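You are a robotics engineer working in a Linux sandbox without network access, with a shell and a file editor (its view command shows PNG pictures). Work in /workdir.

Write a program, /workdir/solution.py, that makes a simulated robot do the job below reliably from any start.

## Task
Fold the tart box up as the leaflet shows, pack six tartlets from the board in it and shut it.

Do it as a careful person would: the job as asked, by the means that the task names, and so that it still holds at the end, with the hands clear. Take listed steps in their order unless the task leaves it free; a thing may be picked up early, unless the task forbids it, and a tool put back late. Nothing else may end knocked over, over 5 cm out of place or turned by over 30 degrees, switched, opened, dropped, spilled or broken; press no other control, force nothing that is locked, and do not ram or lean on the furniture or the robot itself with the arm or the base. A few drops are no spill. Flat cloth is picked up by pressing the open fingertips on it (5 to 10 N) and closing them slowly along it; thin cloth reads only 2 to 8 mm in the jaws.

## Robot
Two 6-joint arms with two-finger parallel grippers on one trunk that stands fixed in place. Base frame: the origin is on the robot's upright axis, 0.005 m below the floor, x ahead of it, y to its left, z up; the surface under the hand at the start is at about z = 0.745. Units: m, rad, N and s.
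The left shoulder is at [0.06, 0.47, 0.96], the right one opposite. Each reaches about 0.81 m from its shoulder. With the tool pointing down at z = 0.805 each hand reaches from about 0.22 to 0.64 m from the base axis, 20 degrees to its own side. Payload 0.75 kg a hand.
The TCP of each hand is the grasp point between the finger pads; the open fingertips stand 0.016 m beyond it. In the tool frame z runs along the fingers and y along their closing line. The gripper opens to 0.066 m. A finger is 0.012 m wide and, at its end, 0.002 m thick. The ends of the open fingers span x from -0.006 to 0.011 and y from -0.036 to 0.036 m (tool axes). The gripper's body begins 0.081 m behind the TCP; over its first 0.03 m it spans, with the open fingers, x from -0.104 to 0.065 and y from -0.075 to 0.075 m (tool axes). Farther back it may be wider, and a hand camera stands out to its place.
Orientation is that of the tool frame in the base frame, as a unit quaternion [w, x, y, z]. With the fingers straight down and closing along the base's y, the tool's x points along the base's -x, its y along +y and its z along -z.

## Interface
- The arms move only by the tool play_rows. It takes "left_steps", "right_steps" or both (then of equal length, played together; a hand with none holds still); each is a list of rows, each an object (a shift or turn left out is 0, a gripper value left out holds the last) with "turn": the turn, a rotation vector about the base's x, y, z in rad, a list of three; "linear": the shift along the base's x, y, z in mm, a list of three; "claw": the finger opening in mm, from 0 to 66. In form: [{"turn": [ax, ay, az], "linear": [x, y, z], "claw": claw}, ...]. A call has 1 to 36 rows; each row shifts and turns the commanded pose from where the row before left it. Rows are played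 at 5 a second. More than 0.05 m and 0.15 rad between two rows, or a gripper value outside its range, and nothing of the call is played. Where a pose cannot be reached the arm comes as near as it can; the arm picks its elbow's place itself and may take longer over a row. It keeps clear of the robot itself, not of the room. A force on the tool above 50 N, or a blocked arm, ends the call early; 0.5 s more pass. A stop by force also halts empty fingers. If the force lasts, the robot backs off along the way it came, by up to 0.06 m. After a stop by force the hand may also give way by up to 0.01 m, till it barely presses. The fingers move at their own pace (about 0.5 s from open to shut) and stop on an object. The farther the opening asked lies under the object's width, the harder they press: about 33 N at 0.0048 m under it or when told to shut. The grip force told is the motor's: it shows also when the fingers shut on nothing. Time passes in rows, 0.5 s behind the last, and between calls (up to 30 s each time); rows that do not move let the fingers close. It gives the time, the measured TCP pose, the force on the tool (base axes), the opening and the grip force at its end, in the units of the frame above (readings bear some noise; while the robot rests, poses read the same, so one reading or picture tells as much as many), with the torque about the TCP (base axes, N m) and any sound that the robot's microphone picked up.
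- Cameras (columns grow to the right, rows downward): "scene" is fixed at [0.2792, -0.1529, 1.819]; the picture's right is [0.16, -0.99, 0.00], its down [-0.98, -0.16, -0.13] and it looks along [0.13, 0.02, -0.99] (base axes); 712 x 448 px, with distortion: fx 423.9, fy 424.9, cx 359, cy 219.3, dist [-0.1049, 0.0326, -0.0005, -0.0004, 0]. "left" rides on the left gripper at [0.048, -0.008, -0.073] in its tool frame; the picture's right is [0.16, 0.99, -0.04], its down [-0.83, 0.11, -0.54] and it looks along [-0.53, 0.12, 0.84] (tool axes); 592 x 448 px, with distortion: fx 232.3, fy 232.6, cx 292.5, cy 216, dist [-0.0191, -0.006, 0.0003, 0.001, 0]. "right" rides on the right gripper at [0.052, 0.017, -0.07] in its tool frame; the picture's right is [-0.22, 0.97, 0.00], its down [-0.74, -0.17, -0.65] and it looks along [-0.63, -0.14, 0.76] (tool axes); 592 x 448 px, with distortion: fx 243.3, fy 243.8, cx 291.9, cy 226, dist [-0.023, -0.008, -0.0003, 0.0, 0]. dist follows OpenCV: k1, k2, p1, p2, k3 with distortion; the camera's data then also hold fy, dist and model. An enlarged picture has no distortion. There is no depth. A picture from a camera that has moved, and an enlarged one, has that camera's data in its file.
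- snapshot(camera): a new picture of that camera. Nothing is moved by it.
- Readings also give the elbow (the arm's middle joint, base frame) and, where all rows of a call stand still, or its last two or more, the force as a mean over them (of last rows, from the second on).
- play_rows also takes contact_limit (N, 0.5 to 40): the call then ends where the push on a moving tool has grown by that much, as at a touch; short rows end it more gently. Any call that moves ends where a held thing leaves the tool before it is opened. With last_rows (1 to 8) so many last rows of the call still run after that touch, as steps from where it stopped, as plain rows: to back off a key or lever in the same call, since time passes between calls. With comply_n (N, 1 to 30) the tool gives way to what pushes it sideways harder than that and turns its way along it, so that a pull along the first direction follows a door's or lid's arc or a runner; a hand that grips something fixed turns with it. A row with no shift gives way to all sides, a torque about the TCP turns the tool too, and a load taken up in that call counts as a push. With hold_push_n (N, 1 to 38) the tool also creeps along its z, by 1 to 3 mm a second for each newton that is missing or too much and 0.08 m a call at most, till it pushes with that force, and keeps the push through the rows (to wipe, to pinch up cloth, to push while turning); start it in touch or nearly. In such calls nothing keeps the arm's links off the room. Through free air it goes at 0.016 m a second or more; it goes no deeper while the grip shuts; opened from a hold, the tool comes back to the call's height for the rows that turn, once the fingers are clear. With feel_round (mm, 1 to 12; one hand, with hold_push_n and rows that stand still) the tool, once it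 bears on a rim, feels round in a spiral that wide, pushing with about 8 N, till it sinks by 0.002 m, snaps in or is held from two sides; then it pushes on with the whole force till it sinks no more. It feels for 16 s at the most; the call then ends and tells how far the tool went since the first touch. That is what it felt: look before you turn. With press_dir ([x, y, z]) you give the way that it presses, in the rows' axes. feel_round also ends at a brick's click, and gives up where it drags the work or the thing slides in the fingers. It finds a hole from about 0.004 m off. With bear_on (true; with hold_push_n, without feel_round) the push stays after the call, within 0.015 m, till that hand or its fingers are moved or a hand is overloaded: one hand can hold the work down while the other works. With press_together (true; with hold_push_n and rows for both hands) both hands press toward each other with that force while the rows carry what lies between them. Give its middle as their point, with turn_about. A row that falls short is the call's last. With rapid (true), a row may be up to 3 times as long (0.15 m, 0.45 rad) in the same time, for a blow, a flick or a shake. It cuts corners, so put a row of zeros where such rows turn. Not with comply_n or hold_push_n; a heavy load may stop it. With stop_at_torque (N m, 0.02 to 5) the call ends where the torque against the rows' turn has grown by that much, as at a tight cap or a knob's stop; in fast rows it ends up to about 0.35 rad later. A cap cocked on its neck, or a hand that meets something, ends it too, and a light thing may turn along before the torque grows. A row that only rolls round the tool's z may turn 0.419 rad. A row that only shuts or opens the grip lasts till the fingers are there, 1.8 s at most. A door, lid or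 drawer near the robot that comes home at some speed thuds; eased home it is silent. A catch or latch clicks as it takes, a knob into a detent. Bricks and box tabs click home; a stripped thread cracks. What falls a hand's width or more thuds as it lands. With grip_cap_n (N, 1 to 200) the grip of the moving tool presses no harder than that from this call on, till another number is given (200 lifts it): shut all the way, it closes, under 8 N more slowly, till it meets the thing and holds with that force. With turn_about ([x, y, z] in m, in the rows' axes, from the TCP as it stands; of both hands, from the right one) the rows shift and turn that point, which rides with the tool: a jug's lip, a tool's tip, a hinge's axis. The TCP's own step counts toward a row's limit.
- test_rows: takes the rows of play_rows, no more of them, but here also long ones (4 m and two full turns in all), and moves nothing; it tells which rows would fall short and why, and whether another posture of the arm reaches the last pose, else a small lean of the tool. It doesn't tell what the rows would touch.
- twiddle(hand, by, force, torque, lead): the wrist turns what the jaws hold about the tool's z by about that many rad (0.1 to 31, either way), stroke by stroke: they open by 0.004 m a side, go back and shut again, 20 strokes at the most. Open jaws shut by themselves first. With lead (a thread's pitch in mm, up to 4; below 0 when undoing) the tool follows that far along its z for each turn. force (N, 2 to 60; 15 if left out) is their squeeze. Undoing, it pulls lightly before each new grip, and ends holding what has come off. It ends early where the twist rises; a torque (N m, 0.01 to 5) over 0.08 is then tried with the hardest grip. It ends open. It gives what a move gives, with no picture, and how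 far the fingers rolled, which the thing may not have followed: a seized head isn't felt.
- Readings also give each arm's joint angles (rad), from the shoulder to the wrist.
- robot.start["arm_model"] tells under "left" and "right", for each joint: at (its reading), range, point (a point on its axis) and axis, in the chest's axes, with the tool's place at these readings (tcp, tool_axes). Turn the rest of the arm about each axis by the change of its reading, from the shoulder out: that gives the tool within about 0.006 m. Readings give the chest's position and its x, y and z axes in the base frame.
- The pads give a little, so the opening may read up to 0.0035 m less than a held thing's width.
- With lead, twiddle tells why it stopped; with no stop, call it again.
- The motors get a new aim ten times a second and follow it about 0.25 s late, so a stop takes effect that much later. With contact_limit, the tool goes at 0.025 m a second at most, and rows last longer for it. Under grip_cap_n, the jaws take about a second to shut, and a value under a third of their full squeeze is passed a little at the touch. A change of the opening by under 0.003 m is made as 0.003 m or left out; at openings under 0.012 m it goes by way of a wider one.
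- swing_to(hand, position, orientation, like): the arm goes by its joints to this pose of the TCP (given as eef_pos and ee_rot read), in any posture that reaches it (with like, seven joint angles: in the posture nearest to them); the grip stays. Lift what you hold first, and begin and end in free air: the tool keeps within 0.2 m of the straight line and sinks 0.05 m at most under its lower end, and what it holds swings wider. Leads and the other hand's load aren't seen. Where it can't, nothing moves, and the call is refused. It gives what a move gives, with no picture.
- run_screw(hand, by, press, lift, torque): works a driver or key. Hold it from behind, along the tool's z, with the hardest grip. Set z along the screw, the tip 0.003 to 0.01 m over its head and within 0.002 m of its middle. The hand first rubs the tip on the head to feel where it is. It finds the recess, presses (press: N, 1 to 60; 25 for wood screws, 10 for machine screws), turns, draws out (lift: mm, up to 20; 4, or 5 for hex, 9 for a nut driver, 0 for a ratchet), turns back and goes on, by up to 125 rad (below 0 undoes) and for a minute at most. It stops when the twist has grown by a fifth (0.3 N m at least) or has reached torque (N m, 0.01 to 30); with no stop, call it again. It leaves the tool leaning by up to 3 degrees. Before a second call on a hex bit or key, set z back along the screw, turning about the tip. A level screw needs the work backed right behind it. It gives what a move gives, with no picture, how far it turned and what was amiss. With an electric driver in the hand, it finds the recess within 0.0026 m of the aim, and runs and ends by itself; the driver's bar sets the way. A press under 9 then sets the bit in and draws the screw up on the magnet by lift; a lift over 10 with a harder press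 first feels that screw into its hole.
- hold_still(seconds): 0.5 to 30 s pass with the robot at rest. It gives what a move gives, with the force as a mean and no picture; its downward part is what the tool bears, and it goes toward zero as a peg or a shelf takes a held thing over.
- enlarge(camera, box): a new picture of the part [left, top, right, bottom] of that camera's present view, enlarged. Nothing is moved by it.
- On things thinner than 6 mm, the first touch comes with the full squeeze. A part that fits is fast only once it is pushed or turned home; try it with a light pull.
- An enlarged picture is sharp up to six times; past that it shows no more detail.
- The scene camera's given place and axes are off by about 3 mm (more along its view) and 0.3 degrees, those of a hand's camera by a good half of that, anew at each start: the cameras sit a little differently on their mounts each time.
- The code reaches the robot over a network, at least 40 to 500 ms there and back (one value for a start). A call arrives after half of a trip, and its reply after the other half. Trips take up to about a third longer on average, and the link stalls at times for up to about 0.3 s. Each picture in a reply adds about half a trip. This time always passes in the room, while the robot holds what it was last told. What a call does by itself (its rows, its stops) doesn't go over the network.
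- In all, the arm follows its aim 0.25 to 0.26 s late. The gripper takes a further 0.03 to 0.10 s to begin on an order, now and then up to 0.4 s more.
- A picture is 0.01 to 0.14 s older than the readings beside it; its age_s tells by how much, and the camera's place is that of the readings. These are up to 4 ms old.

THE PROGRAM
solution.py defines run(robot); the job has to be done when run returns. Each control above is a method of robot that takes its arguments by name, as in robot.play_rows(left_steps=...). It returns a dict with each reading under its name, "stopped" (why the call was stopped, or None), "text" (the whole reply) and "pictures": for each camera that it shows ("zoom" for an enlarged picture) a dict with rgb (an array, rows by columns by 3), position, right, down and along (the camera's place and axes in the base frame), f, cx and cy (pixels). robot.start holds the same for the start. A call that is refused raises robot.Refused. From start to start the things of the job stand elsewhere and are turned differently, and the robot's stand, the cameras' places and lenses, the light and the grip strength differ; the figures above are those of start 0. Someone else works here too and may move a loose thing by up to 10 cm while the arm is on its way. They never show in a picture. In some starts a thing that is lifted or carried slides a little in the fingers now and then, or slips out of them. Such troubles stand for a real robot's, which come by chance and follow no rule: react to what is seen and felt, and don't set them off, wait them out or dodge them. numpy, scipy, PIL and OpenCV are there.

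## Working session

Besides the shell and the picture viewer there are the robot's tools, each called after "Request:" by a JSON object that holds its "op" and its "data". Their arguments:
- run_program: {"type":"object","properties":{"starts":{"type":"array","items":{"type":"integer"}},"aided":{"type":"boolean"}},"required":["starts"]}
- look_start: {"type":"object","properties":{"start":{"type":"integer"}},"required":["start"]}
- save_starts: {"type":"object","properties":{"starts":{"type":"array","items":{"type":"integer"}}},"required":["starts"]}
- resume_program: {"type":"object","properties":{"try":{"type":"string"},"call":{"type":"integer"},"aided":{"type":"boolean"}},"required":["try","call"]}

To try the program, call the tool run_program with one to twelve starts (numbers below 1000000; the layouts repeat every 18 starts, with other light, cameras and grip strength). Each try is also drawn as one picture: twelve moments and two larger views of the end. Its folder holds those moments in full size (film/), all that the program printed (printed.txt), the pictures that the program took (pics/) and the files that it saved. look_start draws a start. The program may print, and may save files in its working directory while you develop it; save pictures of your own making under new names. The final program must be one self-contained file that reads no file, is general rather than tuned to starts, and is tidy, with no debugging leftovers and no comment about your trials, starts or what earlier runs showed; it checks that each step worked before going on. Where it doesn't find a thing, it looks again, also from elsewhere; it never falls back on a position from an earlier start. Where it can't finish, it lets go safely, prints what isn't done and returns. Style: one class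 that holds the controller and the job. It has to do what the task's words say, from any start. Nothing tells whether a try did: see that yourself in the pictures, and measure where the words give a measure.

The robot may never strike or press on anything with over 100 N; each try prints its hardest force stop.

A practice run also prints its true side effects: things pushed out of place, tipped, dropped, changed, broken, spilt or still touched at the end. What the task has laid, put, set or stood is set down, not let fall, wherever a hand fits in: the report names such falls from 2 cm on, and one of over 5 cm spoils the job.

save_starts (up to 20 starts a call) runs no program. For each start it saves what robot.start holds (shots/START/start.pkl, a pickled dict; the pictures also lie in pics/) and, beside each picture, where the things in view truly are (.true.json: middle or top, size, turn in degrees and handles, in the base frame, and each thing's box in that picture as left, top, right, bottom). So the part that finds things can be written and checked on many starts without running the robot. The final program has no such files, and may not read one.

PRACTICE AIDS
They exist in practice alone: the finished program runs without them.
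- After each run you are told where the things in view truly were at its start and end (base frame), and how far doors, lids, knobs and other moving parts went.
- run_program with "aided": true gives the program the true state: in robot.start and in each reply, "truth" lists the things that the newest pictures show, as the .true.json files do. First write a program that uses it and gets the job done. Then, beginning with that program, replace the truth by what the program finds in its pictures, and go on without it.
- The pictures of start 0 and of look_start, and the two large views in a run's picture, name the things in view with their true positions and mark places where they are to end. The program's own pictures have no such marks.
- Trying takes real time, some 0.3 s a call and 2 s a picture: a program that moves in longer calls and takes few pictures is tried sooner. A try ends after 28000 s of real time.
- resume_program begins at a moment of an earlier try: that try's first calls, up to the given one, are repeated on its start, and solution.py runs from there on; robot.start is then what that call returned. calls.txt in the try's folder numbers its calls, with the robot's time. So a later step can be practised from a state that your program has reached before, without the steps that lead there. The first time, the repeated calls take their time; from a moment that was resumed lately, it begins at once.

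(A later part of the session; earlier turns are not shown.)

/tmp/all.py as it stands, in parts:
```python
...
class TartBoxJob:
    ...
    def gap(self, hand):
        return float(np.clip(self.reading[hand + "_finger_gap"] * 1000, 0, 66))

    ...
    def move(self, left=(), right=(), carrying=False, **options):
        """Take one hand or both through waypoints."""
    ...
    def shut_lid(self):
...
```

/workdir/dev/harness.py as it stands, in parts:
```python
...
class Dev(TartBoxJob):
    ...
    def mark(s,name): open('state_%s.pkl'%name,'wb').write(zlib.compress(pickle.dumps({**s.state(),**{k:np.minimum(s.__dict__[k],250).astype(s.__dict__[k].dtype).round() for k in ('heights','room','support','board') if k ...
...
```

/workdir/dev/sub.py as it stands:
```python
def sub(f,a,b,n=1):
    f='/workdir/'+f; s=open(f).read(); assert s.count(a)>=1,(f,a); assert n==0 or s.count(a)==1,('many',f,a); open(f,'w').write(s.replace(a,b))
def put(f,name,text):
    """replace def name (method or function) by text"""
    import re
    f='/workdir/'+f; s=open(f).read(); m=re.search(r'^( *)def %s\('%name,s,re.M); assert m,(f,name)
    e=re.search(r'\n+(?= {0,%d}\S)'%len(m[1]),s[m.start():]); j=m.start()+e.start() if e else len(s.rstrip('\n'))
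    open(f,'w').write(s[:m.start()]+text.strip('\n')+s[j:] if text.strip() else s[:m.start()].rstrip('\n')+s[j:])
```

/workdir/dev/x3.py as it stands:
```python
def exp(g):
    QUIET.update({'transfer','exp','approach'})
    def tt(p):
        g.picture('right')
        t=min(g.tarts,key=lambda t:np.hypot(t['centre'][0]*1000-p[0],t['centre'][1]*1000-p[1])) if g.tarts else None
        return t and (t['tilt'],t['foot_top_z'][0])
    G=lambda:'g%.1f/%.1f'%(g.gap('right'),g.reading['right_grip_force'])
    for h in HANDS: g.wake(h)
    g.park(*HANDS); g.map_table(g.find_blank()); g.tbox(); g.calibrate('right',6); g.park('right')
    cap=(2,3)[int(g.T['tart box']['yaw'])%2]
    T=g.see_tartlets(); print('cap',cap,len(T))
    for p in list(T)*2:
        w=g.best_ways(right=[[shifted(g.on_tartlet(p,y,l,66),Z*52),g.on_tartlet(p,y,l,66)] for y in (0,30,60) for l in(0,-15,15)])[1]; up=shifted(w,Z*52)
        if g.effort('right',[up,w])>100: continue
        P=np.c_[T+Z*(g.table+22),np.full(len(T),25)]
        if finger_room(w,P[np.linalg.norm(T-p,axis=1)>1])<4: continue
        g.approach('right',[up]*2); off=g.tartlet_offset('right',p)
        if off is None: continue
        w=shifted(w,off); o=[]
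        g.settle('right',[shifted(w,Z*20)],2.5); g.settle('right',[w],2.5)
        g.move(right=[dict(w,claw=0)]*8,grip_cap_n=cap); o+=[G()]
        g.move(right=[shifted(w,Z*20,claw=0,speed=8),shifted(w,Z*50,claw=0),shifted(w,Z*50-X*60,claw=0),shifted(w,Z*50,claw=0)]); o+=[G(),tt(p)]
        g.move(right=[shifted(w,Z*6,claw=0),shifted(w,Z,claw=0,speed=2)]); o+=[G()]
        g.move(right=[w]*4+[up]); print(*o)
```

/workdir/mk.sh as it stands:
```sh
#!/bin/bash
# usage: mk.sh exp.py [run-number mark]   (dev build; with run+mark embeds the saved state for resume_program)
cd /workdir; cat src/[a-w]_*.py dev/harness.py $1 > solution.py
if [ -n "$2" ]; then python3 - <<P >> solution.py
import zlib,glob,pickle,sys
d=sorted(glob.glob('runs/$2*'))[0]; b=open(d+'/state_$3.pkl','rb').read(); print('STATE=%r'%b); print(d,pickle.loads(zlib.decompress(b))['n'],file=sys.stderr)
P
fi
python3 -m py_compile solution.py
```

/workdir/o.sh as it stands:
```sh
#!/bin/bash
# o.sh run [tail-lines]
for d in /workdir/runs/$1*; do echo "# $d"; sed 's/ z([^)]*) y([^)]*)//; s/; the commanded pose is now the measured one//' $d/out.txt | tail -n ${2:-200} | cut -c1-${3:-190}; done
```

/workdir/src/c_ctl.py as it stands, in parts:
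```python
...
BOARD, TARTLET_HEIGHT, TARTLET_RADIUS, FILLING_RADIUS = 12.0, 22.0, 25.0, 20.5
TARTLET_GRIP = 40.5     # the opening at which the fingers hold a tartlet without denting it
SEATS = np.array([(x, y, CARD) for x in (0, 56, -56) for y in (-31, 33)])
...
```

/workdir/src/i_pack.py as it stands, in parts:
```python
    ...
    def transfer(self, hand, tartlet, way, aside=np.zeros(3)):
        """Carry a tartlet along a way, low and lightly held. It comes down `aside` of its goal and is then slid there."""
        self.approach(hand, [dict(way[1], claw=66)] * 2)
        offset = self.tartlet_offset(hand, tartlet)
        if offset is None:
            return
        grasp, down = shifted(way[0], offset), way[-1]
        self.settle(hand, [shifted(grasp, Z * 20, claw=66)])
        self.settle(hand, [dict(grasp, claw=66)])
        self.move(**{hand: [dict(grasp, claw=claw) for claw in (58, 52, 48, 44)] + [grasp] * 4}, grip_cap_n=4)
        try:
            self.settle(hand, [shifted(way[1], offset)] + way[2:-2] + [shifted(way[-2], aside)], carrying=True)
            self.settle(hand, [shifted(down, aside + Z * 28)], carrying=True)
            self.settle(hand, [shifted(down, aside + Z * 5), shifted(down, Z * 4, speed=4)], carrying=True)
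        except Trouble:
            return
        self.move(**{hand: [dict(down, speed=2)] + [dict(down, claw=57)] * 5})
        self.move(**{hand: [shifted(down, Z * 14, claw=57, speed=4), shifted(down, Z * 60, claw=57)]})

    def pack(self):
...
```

```bash
cd /workdir && ./o.sh 091 | grep -v -e offset -e '^blank' -e '^right' -e mark -e look
```

```text
# /workdir/runs/091_start0
cap 3 6
g46.4/3.9 g46.4/3.4 (0, 0.809) g46.4/3.2
g47.7/2.2 g47.7/2.2 (1, 0.808) g47.7/2.0
g47.5/2.4 g47.5/1.8 (0, 0.809) g47.5/1.9
g45.7/4.7 g45.7/4.9 (0, 0.809) g45.7/4.0
g46.3/4.0 g46.3/4.2 (0, 0.809) g46.3/4.7
g47.0/3.7 g47.0/3.1 (1, 0.808) g47.0/3.9
g47.7/2.3 g47.7/2.3 (0, 0.808) g47.7/2.2
g45.7/5.1 g45.7/5.1 (1, 0.81) g45.7/4.7
g47.5/3.0 g47.5/2.2 (0, 0.809) g47.5/2.4
g47.3/1.9 g47.3/2.4 (0, 0.808) g47.3/2.5
# /workdir/runs/091_start1
cap 2 6
g41.0/1.9 g40.5/2.9 (1, 0.805) g40.5/3.1
g39.1/8.7 g38.2/3.2 (1, 0.804) g38.2/3.6
g40.5/1.5 g40.7/2.2 (0, 0.803) g40.7/2.1
g39.7/6.7 g38.6/3.7 (0, 0.804) g38.6/3.4
# /workdir/runs/091_start10
cap 2 6
g45.2/2.5 g45.1/2.5 (1, 0.801) g45.1/2.7
g44.4/2.8 g44.4/3.0 (0, 0.801) g44.4/2.9
g46.1/1.0 g46.1/2.0 (1, 0.802) g46.1/1.1
g43.9/3.6 g44.0/3.0 (1, 0.803) g44.0/3.3
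g43.7/1.0 g44.0/3.8 (0, 0.802) g44.0/3.6
g43.3/2.8 g43.3/3.5 (1, 0.803) g43.3/3.7
g44.5/2.9 g44.5/3.2 (1, 0.798) g44.5/3.3
g47.3/1.1 g47.3/1.2 (0, 0.801) g47.3/0.9
g44.0/3.7 g44.0/3.1 (1, 0.802) g44.0/3.1
g44.4/3.1 g44.4/3.0 (1, 0.802) g44.4/3.0
g46.2/1.7 g46.1/1.8 (0, 0.796) g46.1/1.4
# /workdir/runs/091_start2
cap 3 6
g47.8/2.7 g47.8/3.6 (0, 0.807) g47.8/2.4
g46.6/4.7 g46.6/4.5 (0, 0.806) g46.6/4.3
g48.2/2.0 g45.8/5.7 (1, 0.804) g45.8/5.2
g46.3/4.8 g46.3/4.6 (0, 0.808) g46.3/4.4
g45.8/5.6 g45.8/4.2 (0, 0.808) g45.8/5.0
g46.6/4.5 g48.0/2.2 (0, 0.806) g48.0/2.1
g46.3/4.4 g46.3/4.5 (1, 0.807) g46.3/3.9
g46.3/4.4 g46.3/4.2 (3, 0.803) g46.3/4.8
g46.8/3.5 g46.8/3.9 (0, 0.808) g46.8/4.2
# /workdir/runs/091_start3
cap 3 6
g39.5/1.3 g39.5/2.6 (0, 0.811) g39.5/3.2
g38.1/1.1 g37.4/3.6 (0, 0.81) g37.4/3.7
g42.3/2.8 g36.0/4.4 (1, 0.812) g36.0/3.8
g38.8/12.0 g37.8/3.7 (0, 0.811) g37.8/3.2
g44.8/2.0 g35.3/3.9 (0, 0.811) g35.3/3.4
g38.8/2.2 g38.8/2.5 (0, 0.81) g38.8/2.0
g40.9/1.9 g32.5/3.6 (0, 0.81) g32.5/3.9
g38.1/9.1 g37.8/3.0 (1, 0.811) g37.8/3.7
g38.1/2.4 g38.1/2.6 (1, 0.81) g38.1/2.2
g39.5/2.8 g39.5/2.3 (0, 0.813) g39.5/2.4
# /workdir/runs/091_start5
cap 2 6
g39.3/1.4 g39.6/2.5 (0, 0.797) g39.6/2.8
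g43.2/1.1 g43.2/1.6 (1, 0.798) g43.2/1.2
g40.5/1.4 g40.8/1.9 (1, 0.796) g40.8/2.0
g44.4/1.4 g44.1/0.9 (1, 0.797) g44.1/1.2
g42.9/8.4 g42.3/1.6 (1, 0.796) g42.3/2.0
g39.9/1.3 g39.0/2.8 (1, 0.796) g39.0/2.4
g41.4/1.4 g41.7/1.8 (1, 0.796) g41.7/1.9
g40.8/2.2 g40.8/1.9 (1, 0.796) g40.8/1.9
```

```bash
cd /workdir
python3 - <<'E'
exec(open('dev/sub.py').read())
sub('dev/x3.py',"cap=(2,3)[int(g.T['tart box']['yaw'])%2]","cap=1")
sub('dev/x3.py',"        g.move(right=[dict(w,claw=0)]*8,grip_cap_n=cap); o+=[G()]","        for _ in range(4): g.move(right=[dict(w,claw=0)],grip_cap_n=cap); o+=[G()]")
sub('dev/x3.py',"list(T)*2","list(T)*3")
E
./mk.sh dev/x3.py
```

```text
(no output)
```

Request:
{"op": "run_program", "data": {"starts": [3,21,2], "aided": true}}

```text
start 3: the program ran to its end; ended at 377 s after 234 calls; force stops 0; side effects: none; picture: runs/092_start3/film.png
truly, at the start (base frame, m): tart box middle [0.477, 0.078, 0.749], turned -29.0 degrees; tartlet middle [0.32, -0.295, 0.77], turned -119.0 degrees; tart box inside top [0.477, 0.08, 0.751], turned -29.0 degrees; tartlet middle [0.516, -0.2, 0.77], turned 80.0 degrees; tartlet middle [0.324, -0.182, 0.77], turned -155.0 degrees; tartlet middle [0.397, -0.282, 0.77], turned 29.0 degrees; tartlet middle [0.413, -0.222, 0.77], turned -170.0 degrees; tartlet middle [0.501, -0.28, 0.77], turned 15.0 degrees; tart box left front ear middle [0.317, 0.04, 0.749], turned to -0.0 degrees (shut 90.0, open 0.0); tart box wall top middle [0.409, -0.041, 0.749], turned to -0.0 degrees (shut 90.0, open 0.0); tart box front wall middle [0.422, -0.018, 0.749], turned to -0.0 degrees (shut 90.0, open 0.0); tart box inner wall middle [0.396, -0.064, 0.749], turned to 0.0 degrees (shut 90.0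, open 0.0); tart box left side middle [0.372, 0.138, 0.749], turned to 0.0 degrees (shut 90.0, open 0.0); board middle [0.411, -0.25, 0.754], turned 87.0 degrees; tart box right front ear middle [0.526, -0.078, 0.749], turned to -0.0 degrees (shut 90.0, open 0.0); tart box right side middle [0.581, 0.019, 0.749], turned to 0.0 degrees (shut 90.0, open 0.0)
truly, at the end (base frame, m): tart box middle [0.477, 0.078, 0.749], turned -29.0 degrees; tartlet middle [0.321, -0.294, 0.77], turned -117.0 degrees; tart box inside top [0.477, 0.08, 0.751], turned -29.0 degrees; tartlet middle [0.326, -0.179, 0.77], turned -153.0 degrees; tartlet middle [0.497, -0.278, 0.77], turned 19.0 degrees; tartlet middle [0.514, -0.202, 0.77], turned 80.0 degrees; tartlet middle [0.398, -0.282, 0.77], turned 30.0 degrees; tartlet middle [0.414, -0.222, 0.77], turned -169.0 degrees; board middle [0.411, -0.25, 0.754], turned 87.0 degrees; tart box right front ear middle [0.526, -0.078, 0.749], turned to -0.0 degrees (shut 90.0, open 0.0); tart box inner wall middle [0.396, -0.064, 0.749], turned to 0.0 degrees (shut 90.0, open 0.0); tart box wall top middle [0.409, -0.041, 0.749], turned to -0.0 degrees (shut 90.0, open 0.0); tart box front wall middle [0.422, -0.018, 0.749], turned to -0.0 degrees (shut 90.0, open 0.0); tart box right side middle [0.581, 0.019, 0.749], turned to 0.0 degrees (shut 90.0, open 0.0); box leaflet middle [0.804, -0.058, 0.88], turned -99.0 degrees; tart box left front ear middle [0.317, 0.04, 0.749], turned to -0.0 degrees (shut 90.0, open 0.0)
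truly, parts that move: tart box left front ear turns from 90 (shut) to 0 (open) degrees: -0 at the start, -0 to -0 on the way, -0 at the end; tart box wall top turns from 90 (shut) to 0 (open) degrees: -0 at the start, -0 to -0 on the way, -0 at the end; tart box front wall turns from 90 (shut) to 0 (open) degrees: -0 at the start, -0 to -0 on the way, -0 at the end; tart box inner wall turns from 90 (shut) to 0 (open) degrees: 0 at the start, 0 to 0 on the way, 0 at the end; tart box left side turns from 90 (shut) to 0 (open) degrees: 0 at the start, 0 to 0 on the way, 0 at the end; tart box right front ear turns from 90 (shut) to 0 (open) degrees: -0 at the start, -0 to -0 on the way, -0 at the end; tart box right side turns from 90 (shut) to 0 (open) degrees: 0 at the start, 0 to 0 on the way, 0 at the end; tart box left back ear turns from 90 (shut) to 0 (open) degrees: 0 at the start, 0 to 0 on the way, 0 at the end

start 21: the program ran to its end; ended at 325 s after 204 calls; force stops 0; side effects: tartlet broken; picture: runs/092_start21/film.png
truly, at the start (base frame, m): tart box middle [0.477, 0.078, 0.749], turned -29.0 degrees; tartlet middle [0.32, -0.295, 0.77], turned -119.0 degrees; tart box inside top [0.477, 0.08, 0.751], turned -29.0 degrees; tartlet middle [0.516, -0.2, 0.77], turned 80.0 degrees; tartlet middle [0.324, -0.182, 0.77], turned -155.0 degrees; tartlet middle [0.397, -0.282, 0.77], turned 29.0 degrees; tartlet middle [0.413, -0.222, 0.77], turned -170.0 degrees; tartlet middle [0.501, -0.28, 0.77], turned 15.0 degrees; tart box left front ear middle [0.317, 0.04, 0.749], turned to -0.0 degrees (shut 90.0, open 0.0); tart box inner wall middle [0.396, -0.064, 0.749], turned to 0.0 degrees (shut 90.0, open 0.0); tart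 box wall top middle [0.409, -0.041, 0.749], turned to -0.0 degrees (shut 90.0, open 0.0); tart box front wall middle [0.422, -0.018, 0.749], turned to -0.0 degrees (shut 90.0, open 0.0); tart box left side middle [0.372, 0.138, 0.749], turned to 0.0 degrees (shut 90.0, open 0.0); tart box right front ear middle [0.526, -0.078, 0.749], turned to -0.0 degrees (shut 90.0, open 0.0); board middle [0.411, -0.25, 0.754], turned 87.0 degrees; tart box left back ear middle [0.426, 0.233, 0.749], turned to 0.0 degrees (shut 90.0, open 0.0)
truly, at the end (base frame, m): tart box middle [0.477, 0.078, 0.749], turned -29.0 degrees; tartlet middle [0.318, -0.295, 0.77], turned -118.0 degrees; tart box inside top [0.477, 0.08, 0.751], turned -29.0 degrees; tartlet middle [0.328, -0.18, 0.77], turned -155.0 degrees; tartlet middle [0.483, -0.253, 0.77], turned 17.0 degrees; tartlet middle [0.524, -0.199, 0.77], turned 77.0 degrees; tartlet middle [0.396, -0.28, 0.77], turned 31.0 degrees; tartlet middle [0.416, -0.218, 0.77], turned -170.0 degrees; board middle [0.411, -0.25, 0.754], turned 87.0 degrees; tart box right front ear middle [0.526, -0.078, 0.749], turned to -0.0 degrees (shut 90.0, open 0.0); tart box inner wall middle [0.396, -0.064, 0.749], turned to 0.0 degrees (shut 90.0, open 0.0); tart box wall top middle [0.409, -0.041, 0.749], turned to -0.0 degrees (shut 90.0, open 0.0); tart box front wall middle [0.422, -0.018, 0.749], turned to -0.0 degrees (shut 90.0, open 0.0); tart box right side middle [0.581, 0.019, 0.749], turned to 0.0 degrees (shut 90.0, open 0.0); box leaflet middle [0.804, -0.058, 0.88], turned -99.0 degrees; tart box left front ear middle [0.317, 0.04, 0.749], turned to -0.0 degrees (shut 90.0, open 0.0)
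truly, parts that move: tart box left front ear turns from 90 (shut) to 0 (open) degrees: -0 at the start, -0 to -0 on the way, -0 at the end; tart box inner wall turns from 90 (shut) to 0 (open) degrees: 0 at the start, 0 to 0 on the way, 0 at the end; tart box wall top turns from 90 (shut) to 0 (open) degrees: -0 at the start, -0 to -0 on the way, -0 at the end; tart box front wall turns from 90 (shut) to 0 (open) degrees: -0 at the start, -0 to -0 on the way, -0 at the end; tart box left side turns from 90 (shut) to 0 (open) degrees: 0 at the start, 0 to 0 on the way, 0 at the end; tart box right front ear turns from 90 (shut) to 0 (open) degrees: -0 at the start, -0 to -0 on the way, -0 at the end; tart box left back ear turns from 90 (shut) to 0 (open) degrees: 0 at the start, 0 to 0 on the way, 0 at the end; tart box right side turns from 90 (shut) to 0 (open) degrees: 0 at the start, 0 to 0 on the way, 0 at the end

start 2: the program ran to its end; ended at 408 s after 240 calls; force stops 0; side effects: none; picture: runs/092_start2/film.png
truly, at the start (base frame, m): tart box middle [0.428, 0.078, 0.745], turned -5.0 degrees; tartlet middle [0.35, -0.295, 0.766], turned 111.0 degrees; tart box inside top [0.428, 0.08, 0.747], turned -5.0 degrees; tartlet middle [0.441, -0.308, 0.766], turned 89.0 degrees; tartlet middle [0.535, -0.261, 0.766], turned 9.0 degrees; tartlet middle [0.457, -0.24, 0.766], turned 149.0 degrees; tartlet middle [0.39, -0.235, 0.766], turned -42.0 degrees; tartlet middle [0.519, -0.362, 0.766], turned 107.0 degrees; tart box left front ear middle [0.298, -0.022, 0.745], turned to -0.0 degrees (shut 90.0, open 0.0); tart box left side middle [0.308, 0.089, 0.745], turned to 0.0 degrees (shut 90.0, open 0.0); tart box front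 wall middle [0.417, -0.032, 0.745], turned to -0.0 degrees (shut 90.0, open 0.0); tart box wall top middle [0.415, -0.058, 0.745], turned to -0.0 degrees (shut 90.0, open 0.0); tart box inner wall middle [0.412, -0.085, 0.745], turned to 0.0 degrees (shut 90.0, open 0.0); tart box left back ear middle [0.318, 0.199, 0.745], turned to 0.0 degrees (shut 90.0, open 0.0); board middle [0.453, -0.285, 0.75], turned -111.0 degrees; tart box right front ear middle [0.537, -0.045, 0.745], turned to -0.0 degrees (shut 90.0, open 0.0)
truly, at the end (base frame, m): tart box middle [0.428, 0.078, 0.745], turned -5.0 degrees; tartlet middle [0.352, -0.295, 0.766], turned 111.0 degrees; tart box inside top [0.428, 0.08, 0.747], turned -5.0 degrees; tartlet middle [0.391, -0.238, 0.766], turned -42.0 degrees; tartlet middle [0.517, -0.356, 0.766], turned 108.0 degrees; tartlet middle [0.537, -0.256, 0.766], turned 10.0 degrees; tartlet middle [0.442, -0.304, 0.766], turned 86.0 degrees; tartlet middle [0.458, -0.239, 0.766], turned 149.0 degrees; board middle [0.453, -0.285, 0.75], turned -111.0 degrees; tart box inner wall middle [0.412, -0.085, 0.745], turned to 0.0 degrees (shut 90.0, open 0.0); tart box right front ear middle [0.537, -0.045, 0.745], turned to -0.0 degrees (shut 90.0, open 0.0); tart box wall top middle [0.415, -0.058, 0.745], turned to -0.0 degrees (shut 90.0, open 0.0); tart box front wall middle [0.417, -0.032, 0.745], turned to -0.0 degrees (shut 90.0, open 0.0); tart box right side middle [0.547, 0.067, 0.745], turned to 0.0 degrees (shut 90.0, open 0.0); tart box left front ear middle [0.298, -0.022, 0.745], turned to -0.0 degrees (shut 90.0, open 0.0); box leaflet middle [0.797, -0.002, 0.876], turned -92.0 degrees
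truly, parts that move: tart box left front ear turns from 90 (shut) to 0 (open) degrees: -0 at the start, -0 to -0 on the way, -0 at the end; tart box left side turns from 90 (shut) to 0 (open) degrees: 0 at the start, 0 to 0 on the way, 0 at the end; tart box front wall turns from 90 (shut) to 0 (open) degrees: -0 at the start, -0 to -0 on the way, -0 at the end; tart box wall top turns from 90 (shut) to 0 (open) degrees: -0 at the start, -0 to -0 on the way, -0 at the end; tart box inner wall turns from 90 (shut) to 0 (open) degrees: 0 at the start, 0 to 0 on the way, 0 at the end; tart box left back ear turns from 90 (shut) to 0 (open) degrees: 0 at the start, 0 to 0 on the way, 0 at the end; tart box right front ear turns from 90 (shut) to 0 (open) degrees: -0 at the start, -0 to -0 on the way, -0 at the end; tart box lid flap turns from 90 (shut) to 0 (open) degrees: 0 at the start, 0 to 0 on the way, 0 at the end
```

```bash
cd /workdir && ./o.sh 092 | grep -v -e offset -e '^blank' -e '^right' -e mark -e look
```

```text
# /workdir/runs/092_start2
cap 1 6
g48.5/1.8 g48.5/1.4 g48.5/2.2 g48.5/1.4 g48.5/1.3 (0, 0.807) g48.5/1.2
g48.2/2.1 g48.2/1.8 g48.2/2.3 g48.2/1.7 g48.0/1.9 (0, 0.808) g48.0/1.6
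g48.5/1.5 g48.5/1.4 g48.5/1.5 g48.5/1.5 g48.5/0.9 (0, 0.806) g48.5/1.9
g48.2/0.7 g48.2/1.5 g48.2/1.1 g48.2/1.3 g48.2/1.0 (1, 0.802) g48.5/1.5
g48.5/1.0 g48.5/1.9 g48.5/1.7 g48.5/1.2 g48.5/0.9 (0, 0.807) g48.5/1.5
g48.5/1.6 g48.5/1.9 g48.5/1.4 g48.5/2.1 g48.5/1.9 (0, 0.805) g48.5/1.7
g48.0/2.5 g48.0/2.3 g48.0/2.4 g48.0/2.1 g48.0/1.0 (3, 0.803) g48.0/1.4
g47.8/2.8 g47.8/1.8 g47.8/2.4 g47.8/2.6 g47.8/2.1 (0, 0.808) g47.8/2.4
g48.0/1.5 g48.0/0.8 g48.0/1.6 g48.0/1.3 g48.0/1.3 (0, 0.807) g48.0/1.2
g48.5/1.5 g48.5/1.8 g48.5/1.5 g48.5/1.3 g48.5/1.6 (0, 0.807) g48.5/1.3
g48.0/2.2 g48.0/2.2 g48.0/1.6 g48.0/1.9 g48.0/1.6 (0, 0.808) g48.0/1.8
g48.5/1.2 g48.5/1.2 g48.5/1.3 g48.5/1.0 g48.5/1.6 (0, 0.805) g48.5/1.8
g48.0/1.8 g48.0/1.6 g48.0/1.6 g48.0/2.0 g48.0/1.5 (1, 0.807) g48.0/1.1
g48.5/1.2 g48.5/1.1 g48.5/1.4 g48.5/1.3 g48.5/1.4 (1, 0.811) g48.5/1.8
g48.2/0.9 g48.2/0.5 g48.2/0.9 g48.2/1.6 g48.2/1.4 (0, 0.807) g48.2/1.3
g48.5/1.9 g48.5/1.9 g48.5/2.1 g48.5/1.5 g48.5/1.7 (0, 0.807) g48.5/2.3
# /workdir/runs/092_start21
cap 1 6
g48.5/1.1 g43.2/6.0 g41.6/2.4 g41.6/2.9 g41.6/2.1 (0, 0.811) g41.6/2.2
g47.9/1.2 g43.6/1.6 g43.6/1.5 g43.6/2.1 g43.6/1.8 (0, 0.812) g43.6/1.7
g48.2/0.3 g43.9/0.9 g43.9/1.4 g43.9/1.2 g43.9/1.5 (1, 0.812) g43.9/1.3
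g44.6/3.0 g43.9/0.9 g43.9/1.4 g43.9/1.0 g43.9/0.5 (0, 0.811) g43.9/1.0
g48.2/0.8 g42.2/7.0 g42.2/1.6 g42.2/2.0 g42.2/2.1 (0, 0.811) g42.2/2.3
g44.6/4.0 g43.6/1.6 g43.6/1.8 g43.6/1.7 g43.6/1.3 (0, 0.81) g43.6/1.1
g47.5/1.3 g46.9/0.8 g42.6/8.0 g37.0/8.0 g36.6/3.5 (0, 0.812) g36.6/3.2
g47.5/0.9 g47.2/1.2 g47.2/1.2 g46.9/1.3 g40.3/2.9 (0, 0.81) g40.3/2.3
g48.2/1.0 g41.3/0.2 g41.6/2.3 g41.6/2.1 g41.6/2.2 (0, 0.812) g41.6/2.2
g47.2/1.1 g46.9/0.6 g45.5/0.5 g39.6/1.4 g39.9/3.0 (0, 0.81) g39.9/3.4
g47.2/0.0 g42.9/1.9 g42.9/1.9 g42.9/1.7 g42.9/1.7 (0, 0.812) g42.9/2.0
g47.9/0.4 g41.3/6.8 g41.9/1.9 g41.9/2.0 g41.9/2.3 (1, 0.81) g41.9/1.8
g47.9/0.2 g43.6/6.8 g41.6/2.4 g41.6/2.6 g41.6/2.8 (0, 0.813) g41.6/2.5
# /workdir/runs/092_start3
cap 1 6
g48.3/1.3 g43.7/1.5 g43.7/1.1 g43.7/1.0 g43.7/0.8 (1, 0.811) g43.7/1.0
g47.9/1.1 g43.4/1.4 g43.4/0.8 g43.4/0.9 g43.4/1.2 (0, 0.809) g43.4/1.1
g44.8/3.2 g43.7/1.3 g43.7/0.7 g43.7/0.9 g43.7/1.1 (1, 0.81) g43.7/0.7
g46.9/0.7 g42.3/0.4 g42.7/1.5 g42.7/0.7 g42.7/1.5 (1, 0.812) g42.7/1.0
g47.9/0.6 g42.0/5.1 g40.6/1.4 g40.6/1.3 g40.6/1.7 (1, 0.81) g40.6/1.9
g47.9/0.7 g43.0/1.5 g43.0/1.4 g43.0/1.2 g43.0/0.8 (1, 0.813) g43.0/0.9
g48.6/1.6 g48.3/0.7 g43.4/0.6 g43.4/1.3 g43.4/1.1 (0, 0.813) g43.4/0.9
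g48.6/1.6 g48.6/2.8 g48.6/2.3 g48.3/0.4 g36.4/3.4 (0, 0.811) g36.4/3.1
g47.9/0.6 g40.3/7.9 g38.5/3.0 g38.5/2.9 g38.5/2.5 (0, 0.811) g38.5/2.9
g46.9/0.6 g41.3/7.0 g39.5/2.6 g39.5/2.4 g39.5/1.9 (0, 0.809) g39.5/2.3
g47.9/0.1 g43.4/0.6 g43.4/0.7 g43.4/0.9 g43.4/0.8 (0, 0.81) g43.4/1.2
g48.3/0.5 g43.7/1.1 g43.7/1.3 g43.7/0.5 g43.7/0.8 (1, 0.81) g43.7/0.5
g43.7/3.2 g43.0/1.2 g43.0/0.9 g43.0/1.1 g43.0/1.1 (1, 0.811) g43.0/1.1
g45.1/1.4 g40.9/1.6 g40.9/1.6 g40.9/1.4 g40.9/1.2 (0, 0.811) g40.9/1.5
g46.9/0.2 g39.5/8.6 g37.4/2.9 g37.4/3.6 g37.4/2.9 (0, 0.81) g37.4/2.9
g48.3/0.9 g46.5/0.4 g40.9/5.6 g38.5/2.9 g38.5/2.4 (0, 0.811) g38.5/2.8
```

```bash
cd /workdir
python3 - <<'E'
exec(open('dev/sub.py').read())
sub('src/i_pack.py',"[dict(grasp, claw=claw) for claw in (58, 52, 48, 44)] + [grasp] * 4}, grip_cap_n=4)","[grasp] * 8}, grip_cap_n=2)")
sub('src/c_ctl.py',"TARTLET_GRIP = 40.5","TARTLET_GRIP = 44.0")
E
cat > dev/x2.py <<'E'
def exp(g):
    SPLIT.update(shut_lid=2)
    g.pack(); g.mark('packed'); g.shut_lid()
E
./mk.sh dev/x2.py 087_start1 near
```

```text
runs/087_start1 300
```

Request:
{"op": "resume_program", "data": {"try": "087_start1", "call": 300, "aided": true}}

```text
start 1: the program ran to its end; ended at 998 s after 135 calls; force stops 0; side effects: tart box lid is still touched; tart box flap is still touched; picture: runs/093_start1/film.png
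truly, at the start (base frame, m): tart box middle [0.391, 0.235, 0.742], turned 10.0 degrees; tartlet middle [0.488, -0.198, 0.763], turned -54.0 degrees; tart box inside top [0.391, 0.237, 0.743], turned 10.0 degrees; tartlet middle [0.394, -0.262, 0.763], turned 91.0 degrees; tartlet middle [0.463, -0.292, 0.763], turned -55.0 degrees; tartlet middle [0.383, -0.202, 0.763], turned 24.0 degrees; tartlet middle [0.312, -0.253, 0.763], turned -78.0 degrees; tartlet middle [0.317, -0.185, 0.763], turned 72.0 degrees; tart box inner wall middle [0.419, 0.074, 0.742], turned to 0.0 degrees (shut 90.0, open 0.0); tart box wall top middle [0.415, 0.1, 0.742], turned to -0.0 degrees (shut 90.0, open 0.0); tart box left front ear middle [0.292, 0.104, 0.742], turned to -0.0 degrees (shut 90.0, open 0.0); tart box front wall middle [0.41, 0.126, 0.742], turned to -0.0 degrees (shut 90.0, open 0.0); tart box left side middle [0.273, 0.215, 0.742], turned to 0.0 degrees (shut 90.0, open 0.0); tart box right front ear middle [0.529, 0.145, 0.742], turned to -0.0 degrees (shut 90.0, open 0.0); board middle [0.388, -0.228, 0.746], turned 83.0 degrees; tart box right side middle [0.51, 0.256, 0.742], turned to 0.0 degrees (shut 90.0, open 0.0)
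truly, at the end (base frame, m): tart box middle [0.386, -0.041, 0.742], turned 1.0 degrees; tartlet middle [0.384, -0.075, 0.754], turned -55.0 degrees; tart box inside top [0.386, -0.039, 0.743], turned 1.0 degrees; tartlet middle [0.384, -0.013, 0.754], turned -55.0 degrees; tartlet middle [0.443, -0.072, 0.754], turned -123.0 degrees; tartlet middle [0.445, -0.008, 0.754], turned 73.0 degrees; tartlet middle [0.331, -0.075, 0.754], turned 32.0 degrees; tartlet middle [0.33, -0.009, 0.754], turned 25.0 degrees; tart box lid flap middle [0.387, -0.103, 0.823], turned to 119.5 degrees (shut 90.0, open 0.0); tart box back wall middle [0.385, 0.047, 0.765], turned to 87.3 degrees (shut 90.0, open 0.0); tart box wall top middle [0.388, -0.124, 0.789], turned to 84.2 degrees (shut 90.0, open 0.0); tart box inner wall middle [0.387, -0.121, 0.766], turned to 94.9 degrees (shut 90.0, open 0.0); tart box front wall middle [0.388, -0.128, 0.765], turned to 89.4 degrees (shut 90.0, open 0.0); tart box right back ear middle [0.456, 0.042, 0.766], turned to 91.6 degrees (shut 90.0, open 0.0); tart box lid middle [0.386, -0.029, 0.815], turned to 73.8 degrees (shut 90.0, open 0.0); tart box left back ear middle [0.315, 0.04, 0.765], turned to 92.8 degrees (shut 90.0, open 0.0)
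truly, parts that move: tart box inner wall turns from 90 (shut) to 0 (open) degrees: 0 at the start, 0 to 95 on the way, 94.9 at the end; tart box wall top turns from 90 (shut) to 0 (open) degrees: -0 at the start, -0 to 84.2 on the way, 84.2 at the end; tart box left front ear turns from 90 (shut) to 0 (open) degrees: -0 at the start, -0 to 89.6 on the way, 89.6 at the end; tart box front wall turns from 90 (shut) to 0 (open) degrees: -0 at the start, -0 to 89.4 on the way, 89.4 at the end; tart box left side turns from 90 (shut) to 0 (open) degrees: 0 at the start, 0 to 90.3 on the way, 89.6 at the end; tart box right front ear turns from 90 (shut) to 0 (open) degrees: -0 at the start, -0 to -0 on the way, -0 at the end; tart box right side turns from 90 (shut) to 0 (open) degrees: 0 at the start, 0 to 89.2 on the way, 89.2 at the end; tart box right back ear turns from 90 (shut) to 0 (open) degrees: 91.3 at the start, 91.2 to 102.8 on the way, 91.6 at the end
```

```bash
cd /workdir && ./o.sh 093 | grep -v 'transfer:.*g6[56]' | cut -c1-150
```

```text
# /workdir/runs/093_start1
303 look (-0 0 0)  372/55 
tarts [] 6
transfer right 20 [ 464.5 -298.2   12. ] 0 0 0
offset [array([-0.4,  3. ,  0. ])]
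  !! ['stopped in row 8 (right hand): the held thing left the tool']
313 transfer: R(71.8 -264.6 24.1) F(2 1 -3) g43.1/1 
314 transfer: R(1.5 -31.0 73.3) F(-5 -7 0) g43.1/2 
315 transfer: R(-0.9 -33.1 69.4) F(6 7 -3) g43.1/1 
316 transfer: R(-0.0 -31.1 73.8) F(1 -0 -4) g43.1/1 
317 transfer: R(-1.1 -32.1 40.7) F(1 0 1) g43.1/1 
318 transfer: R(-0.2 -31.4 41.2) F(-4 -4 -3) g43.1/2 
319 transfer: R(0.0 -31.6 16.9) F(0 -1 2) g43.1/1 
320 transfer: R(-0.7 -32.7 11.9) F(-3 -2 2) g57.2/0 box=(2 1 0)
321 transfer: R(1.5 -29.9 74.0) F(0 -1 -4) g57.2/0 box=(2 -0 0)
324 look (0 -2 -0)  373/50 box=(2 2 0)
tarts [[-2.0, -33.0]] 6
transfer right 18 [ 489.5 -203.3   12. ] 0 0 0
offset [array([-0.3,  2.3,  0. ])]
  !! ['stopped in row 8 (right hand): the held thing left the tool']
332 transfer: R(93.6 -170.7 18.4) F(-7 -4 2) g44.3/1 
333 transfer: R(2.7 31.5 76.1) F(-7 -11 0) g44.3/1 
334 transfer: R(1.9 33.1 75.3) F(-2 -3 1) g44.3/0 
335 transfer: R(-0.3 32.1 74.8) F(2 2 2) g44.3/0 
336 transfer: R(-0.1 33.0 39.4) F(1 0 1) g44.3/0 
337 transfer: R(-2.0 30.4 35.1) F(8 11 -2) g44.3/1 
338 transfer: R(-0.6 32.6 40.5) F(0 -0 -4) g44.3/1 
339 transfer: R(0.8 32.8 16.8) F(1 2 2) g44.3/1 
340 transfer: R(-1.8 30.3 10.0) F(-5 -6 2) g57.2/0 
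341 transfer: R(0.4 33.3 74.9) F(0 -0 -3) g57.2/0 
344 look (-0 0 -0)  378/49 
tarts [[-2.0, -33.0], [-2.0, 29.0]] 6
transfer right 22 [ 312.6 -258.6   12. ] 0 45 0
offset [array([0. , 0.2, 0. ])]
350 transfer: R(-81.8 -225.3 21.0) F(1 -0 0) g44.5/2 
351 transfer: R(60.9 -29.6 75.5) F(-8 -9 -0) g44.5/1 
352 transfer: R(61.1 -31.7 72.3) F(-8 -8 0) g44.3/1 
353 transfer: R(61.9 -32.5 72.8) F(-1 -1 -2) g44.5/1 
354 transfer: R(62.6 -29.1 73.9) F(8 8 -3) g44.3/1 
355 transfer: R(62.1 -30.5 42.6) F(-1 -1 2) g44.3/1 
356 transfer: R(55.9 -30.1 18.4) F(6 6 -2) g44.3/1 
357 transfer: R(55.2 -30.3 14.2) F(-1 -2 2) g57.4/0 
358 transfer: R(55.1 -29.7 73.5) F(0 0 -4) g57.4/0 
361 look (0 0 0)  377/50 
tarts [[-3.0, -33.0], [-2.0, 29.0], [56.0, -32.0]] 6
transfer right 46 [ 317.6 -190.1   12. ] 0 0 -18
offset [array([-0.8,  0.9,  0. ])]
  !! ['stopped in row 8 (right hand): the held thing left the tool']
370 transfer: R(-73.9 -157.1 20.5) F(-0 -2 1) g44.1/1 
371 transfer: R(63.8 33.8 75.5) F(-8 -10 1) g44.1/1 
372 transfer: R(65.1 34.4 42.9) F(2 1 2) g44.1/1 
373 transfer: R(64.8 33.0 40.5) F(-6 -7 1) g44.1/1 
374 transfer: R(65.5 33.6 43.7) F(-0 -0 -1) g44.1/0 
375 transfer: R(65.2 33.7 41.8) F(6 9 -2) g44.1/1 
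376 transfer: R(56.1 33.4 14.6) F(8 11 -4) g44.1/1 
377 transfer: R(56.6 32.0 15.5) F(3 4 -3) g44.1/1 
378 transfer: R(58.5 33.3 17.7) F(-0 -1 -4) g44.1/1 
379 transfer: R(59.9 34.6 13.8) F(-3 -4 2) g57.2/0 
380 transfer: R(61.0 33.2 77.3) F(-0 0 -3) g57.2/0 
383 look (-0 0 -0)  379/48 
tarts [[-2.0, -33.0], [-2.0, 29.0], [56.0, -32.0], [59.0, 33.0]] 6
transfer right 22 [ 395.5 -268.    12. ] 0 60 0
offset [array([0.1, 1. , 0. ])]
  !! ['stopped in row 8 (right hand): the held thing left the tool']
392 transfer: R(3.2 -234.2 21.8) F(2 1 3) g43.9/1 
393 transfer: R(-59.7 -31.6 74.5) F(-4 -7 0) g43.9/1 
394 transfer: R(-61.7 -29.9 74.1) F(5 5 -2) g43.9/1 
395 transfer: R(-62.8 -31.3 41.5) F(1 1 2) g43.9/1 
396 transfer: R(-55.5 -31.5 17.6) F(-5 -6 2) g43.9/1 
397 transfer: R(-55.4 -30.9 13.3) F(-3 -4 1) g56.8/0 
398 transfer: R(-55.1 -31.1 73.4) F(1 0 -3) g56.8/0 
401 look (0 -0 0)  376/52 
tarts [[-56.0, -32.0], [-2.0, -33.0], [-2.0, 29.0], [56.0, -32.0], [59.0, 33.0]] 6
transfer right 19 [ 384.5 -207.2   12. ] 0 0 0
offset [array([-0.1,  2.1,  0. ])]
  !! ['stopped in row 8 (right hand): the held thing left the tool']
410 transfer: R(-9.3 -172.2 21.5) F(2 1 1) g44.1/1 
411 transfer: R(-63.0 35.2 74.8) F(-3 -6 -0) g44.1/1 
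412 transfer: R(-60.8 31.7 74.7) F(1 1 -2) g44.1/1 
413 transfer: R(-61.0 33.3 72.9) F(5 8 -2) g44.1/2 
414 transfer: R(-62.6 31.9 73.9) F(-1 -2 -5) g44.1/1 
415 transfer: R(-62.3 33.4 40.5) F(1 0 1) g44.1/1 
416 transfer: R(-55.1 32.6 19.2) F(-5 -8 2) g44.1/1 
417 transfer: R(-55.3 32.7 17.0) F(-4 -8 1) g44.1/1 
418 transfer: R(-55.1 36.7 15.7) F(-1 -1 2) g57.0/0 
419 transfer: R(-56.6 35.6 75.0) F(1 0 -4) g57.0/0 
422 look (-0 0 -0)  380/47 
tarts [[-56.0, -32.0], [-55.0, 34.0], [-2.0, -33.0], [-2.0, 29.0], [56.0, -32.0], [59.0, 33.0]] 6
== mark packed 423 t=965
426 look (-2 -3 -1)  304/48 box=(2 2 -0) ls=90
plan 207 80
428 shut_lid: L(3.2 218.9 55.2)(3.1 192.5 81.5) F(-1 2 -3) g35.3/0 rF(-1 -2 20) lf=72 l=1 bw=46
429 shut_lid: L(4.0 179.7 63.9)(3.5 137.1 106.5) F(-5 4 2) g58.3/0 rF(-1 -2 20) lf=76 l=4 bw=64
430 shut_lid: L(3.5 133.4 55.4)(3.6 86.2 101.8) F(-5 6 2) g64.2/0 rF(-1 -2 20) l=5 bw=89
431 shut_lid: L(11.9 96.5 37.7)(12.9 49.7 84.5) F(-6 14 12) g64.2/0 rF(-3 -4 18) box=(4 -0 -1) llw=86 l=45 lbe=103 bw=91 rbe=102
433 shut_lid: L(5.2 89.4 35.0)(5.3 34.9 68.4) F(-3 5 5) g61.9/1 box=(0 -9 1) lf=79 l=66 lbe=99 rbe=99
plan 20021 77
435 shut_lid: lF(-2 7 5) R(-8.7 -78.2 73.9) F(-4 -11 2) g0.0/24 lf=120 l=74 lbe=93 bw=87 rbe=92
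TROUBLE the right arm can't reach there ['run', 'exp', 'shut_lid', 'follow', 'move', 'move1', 'move', 'path']
== mark end 435 t=998
```

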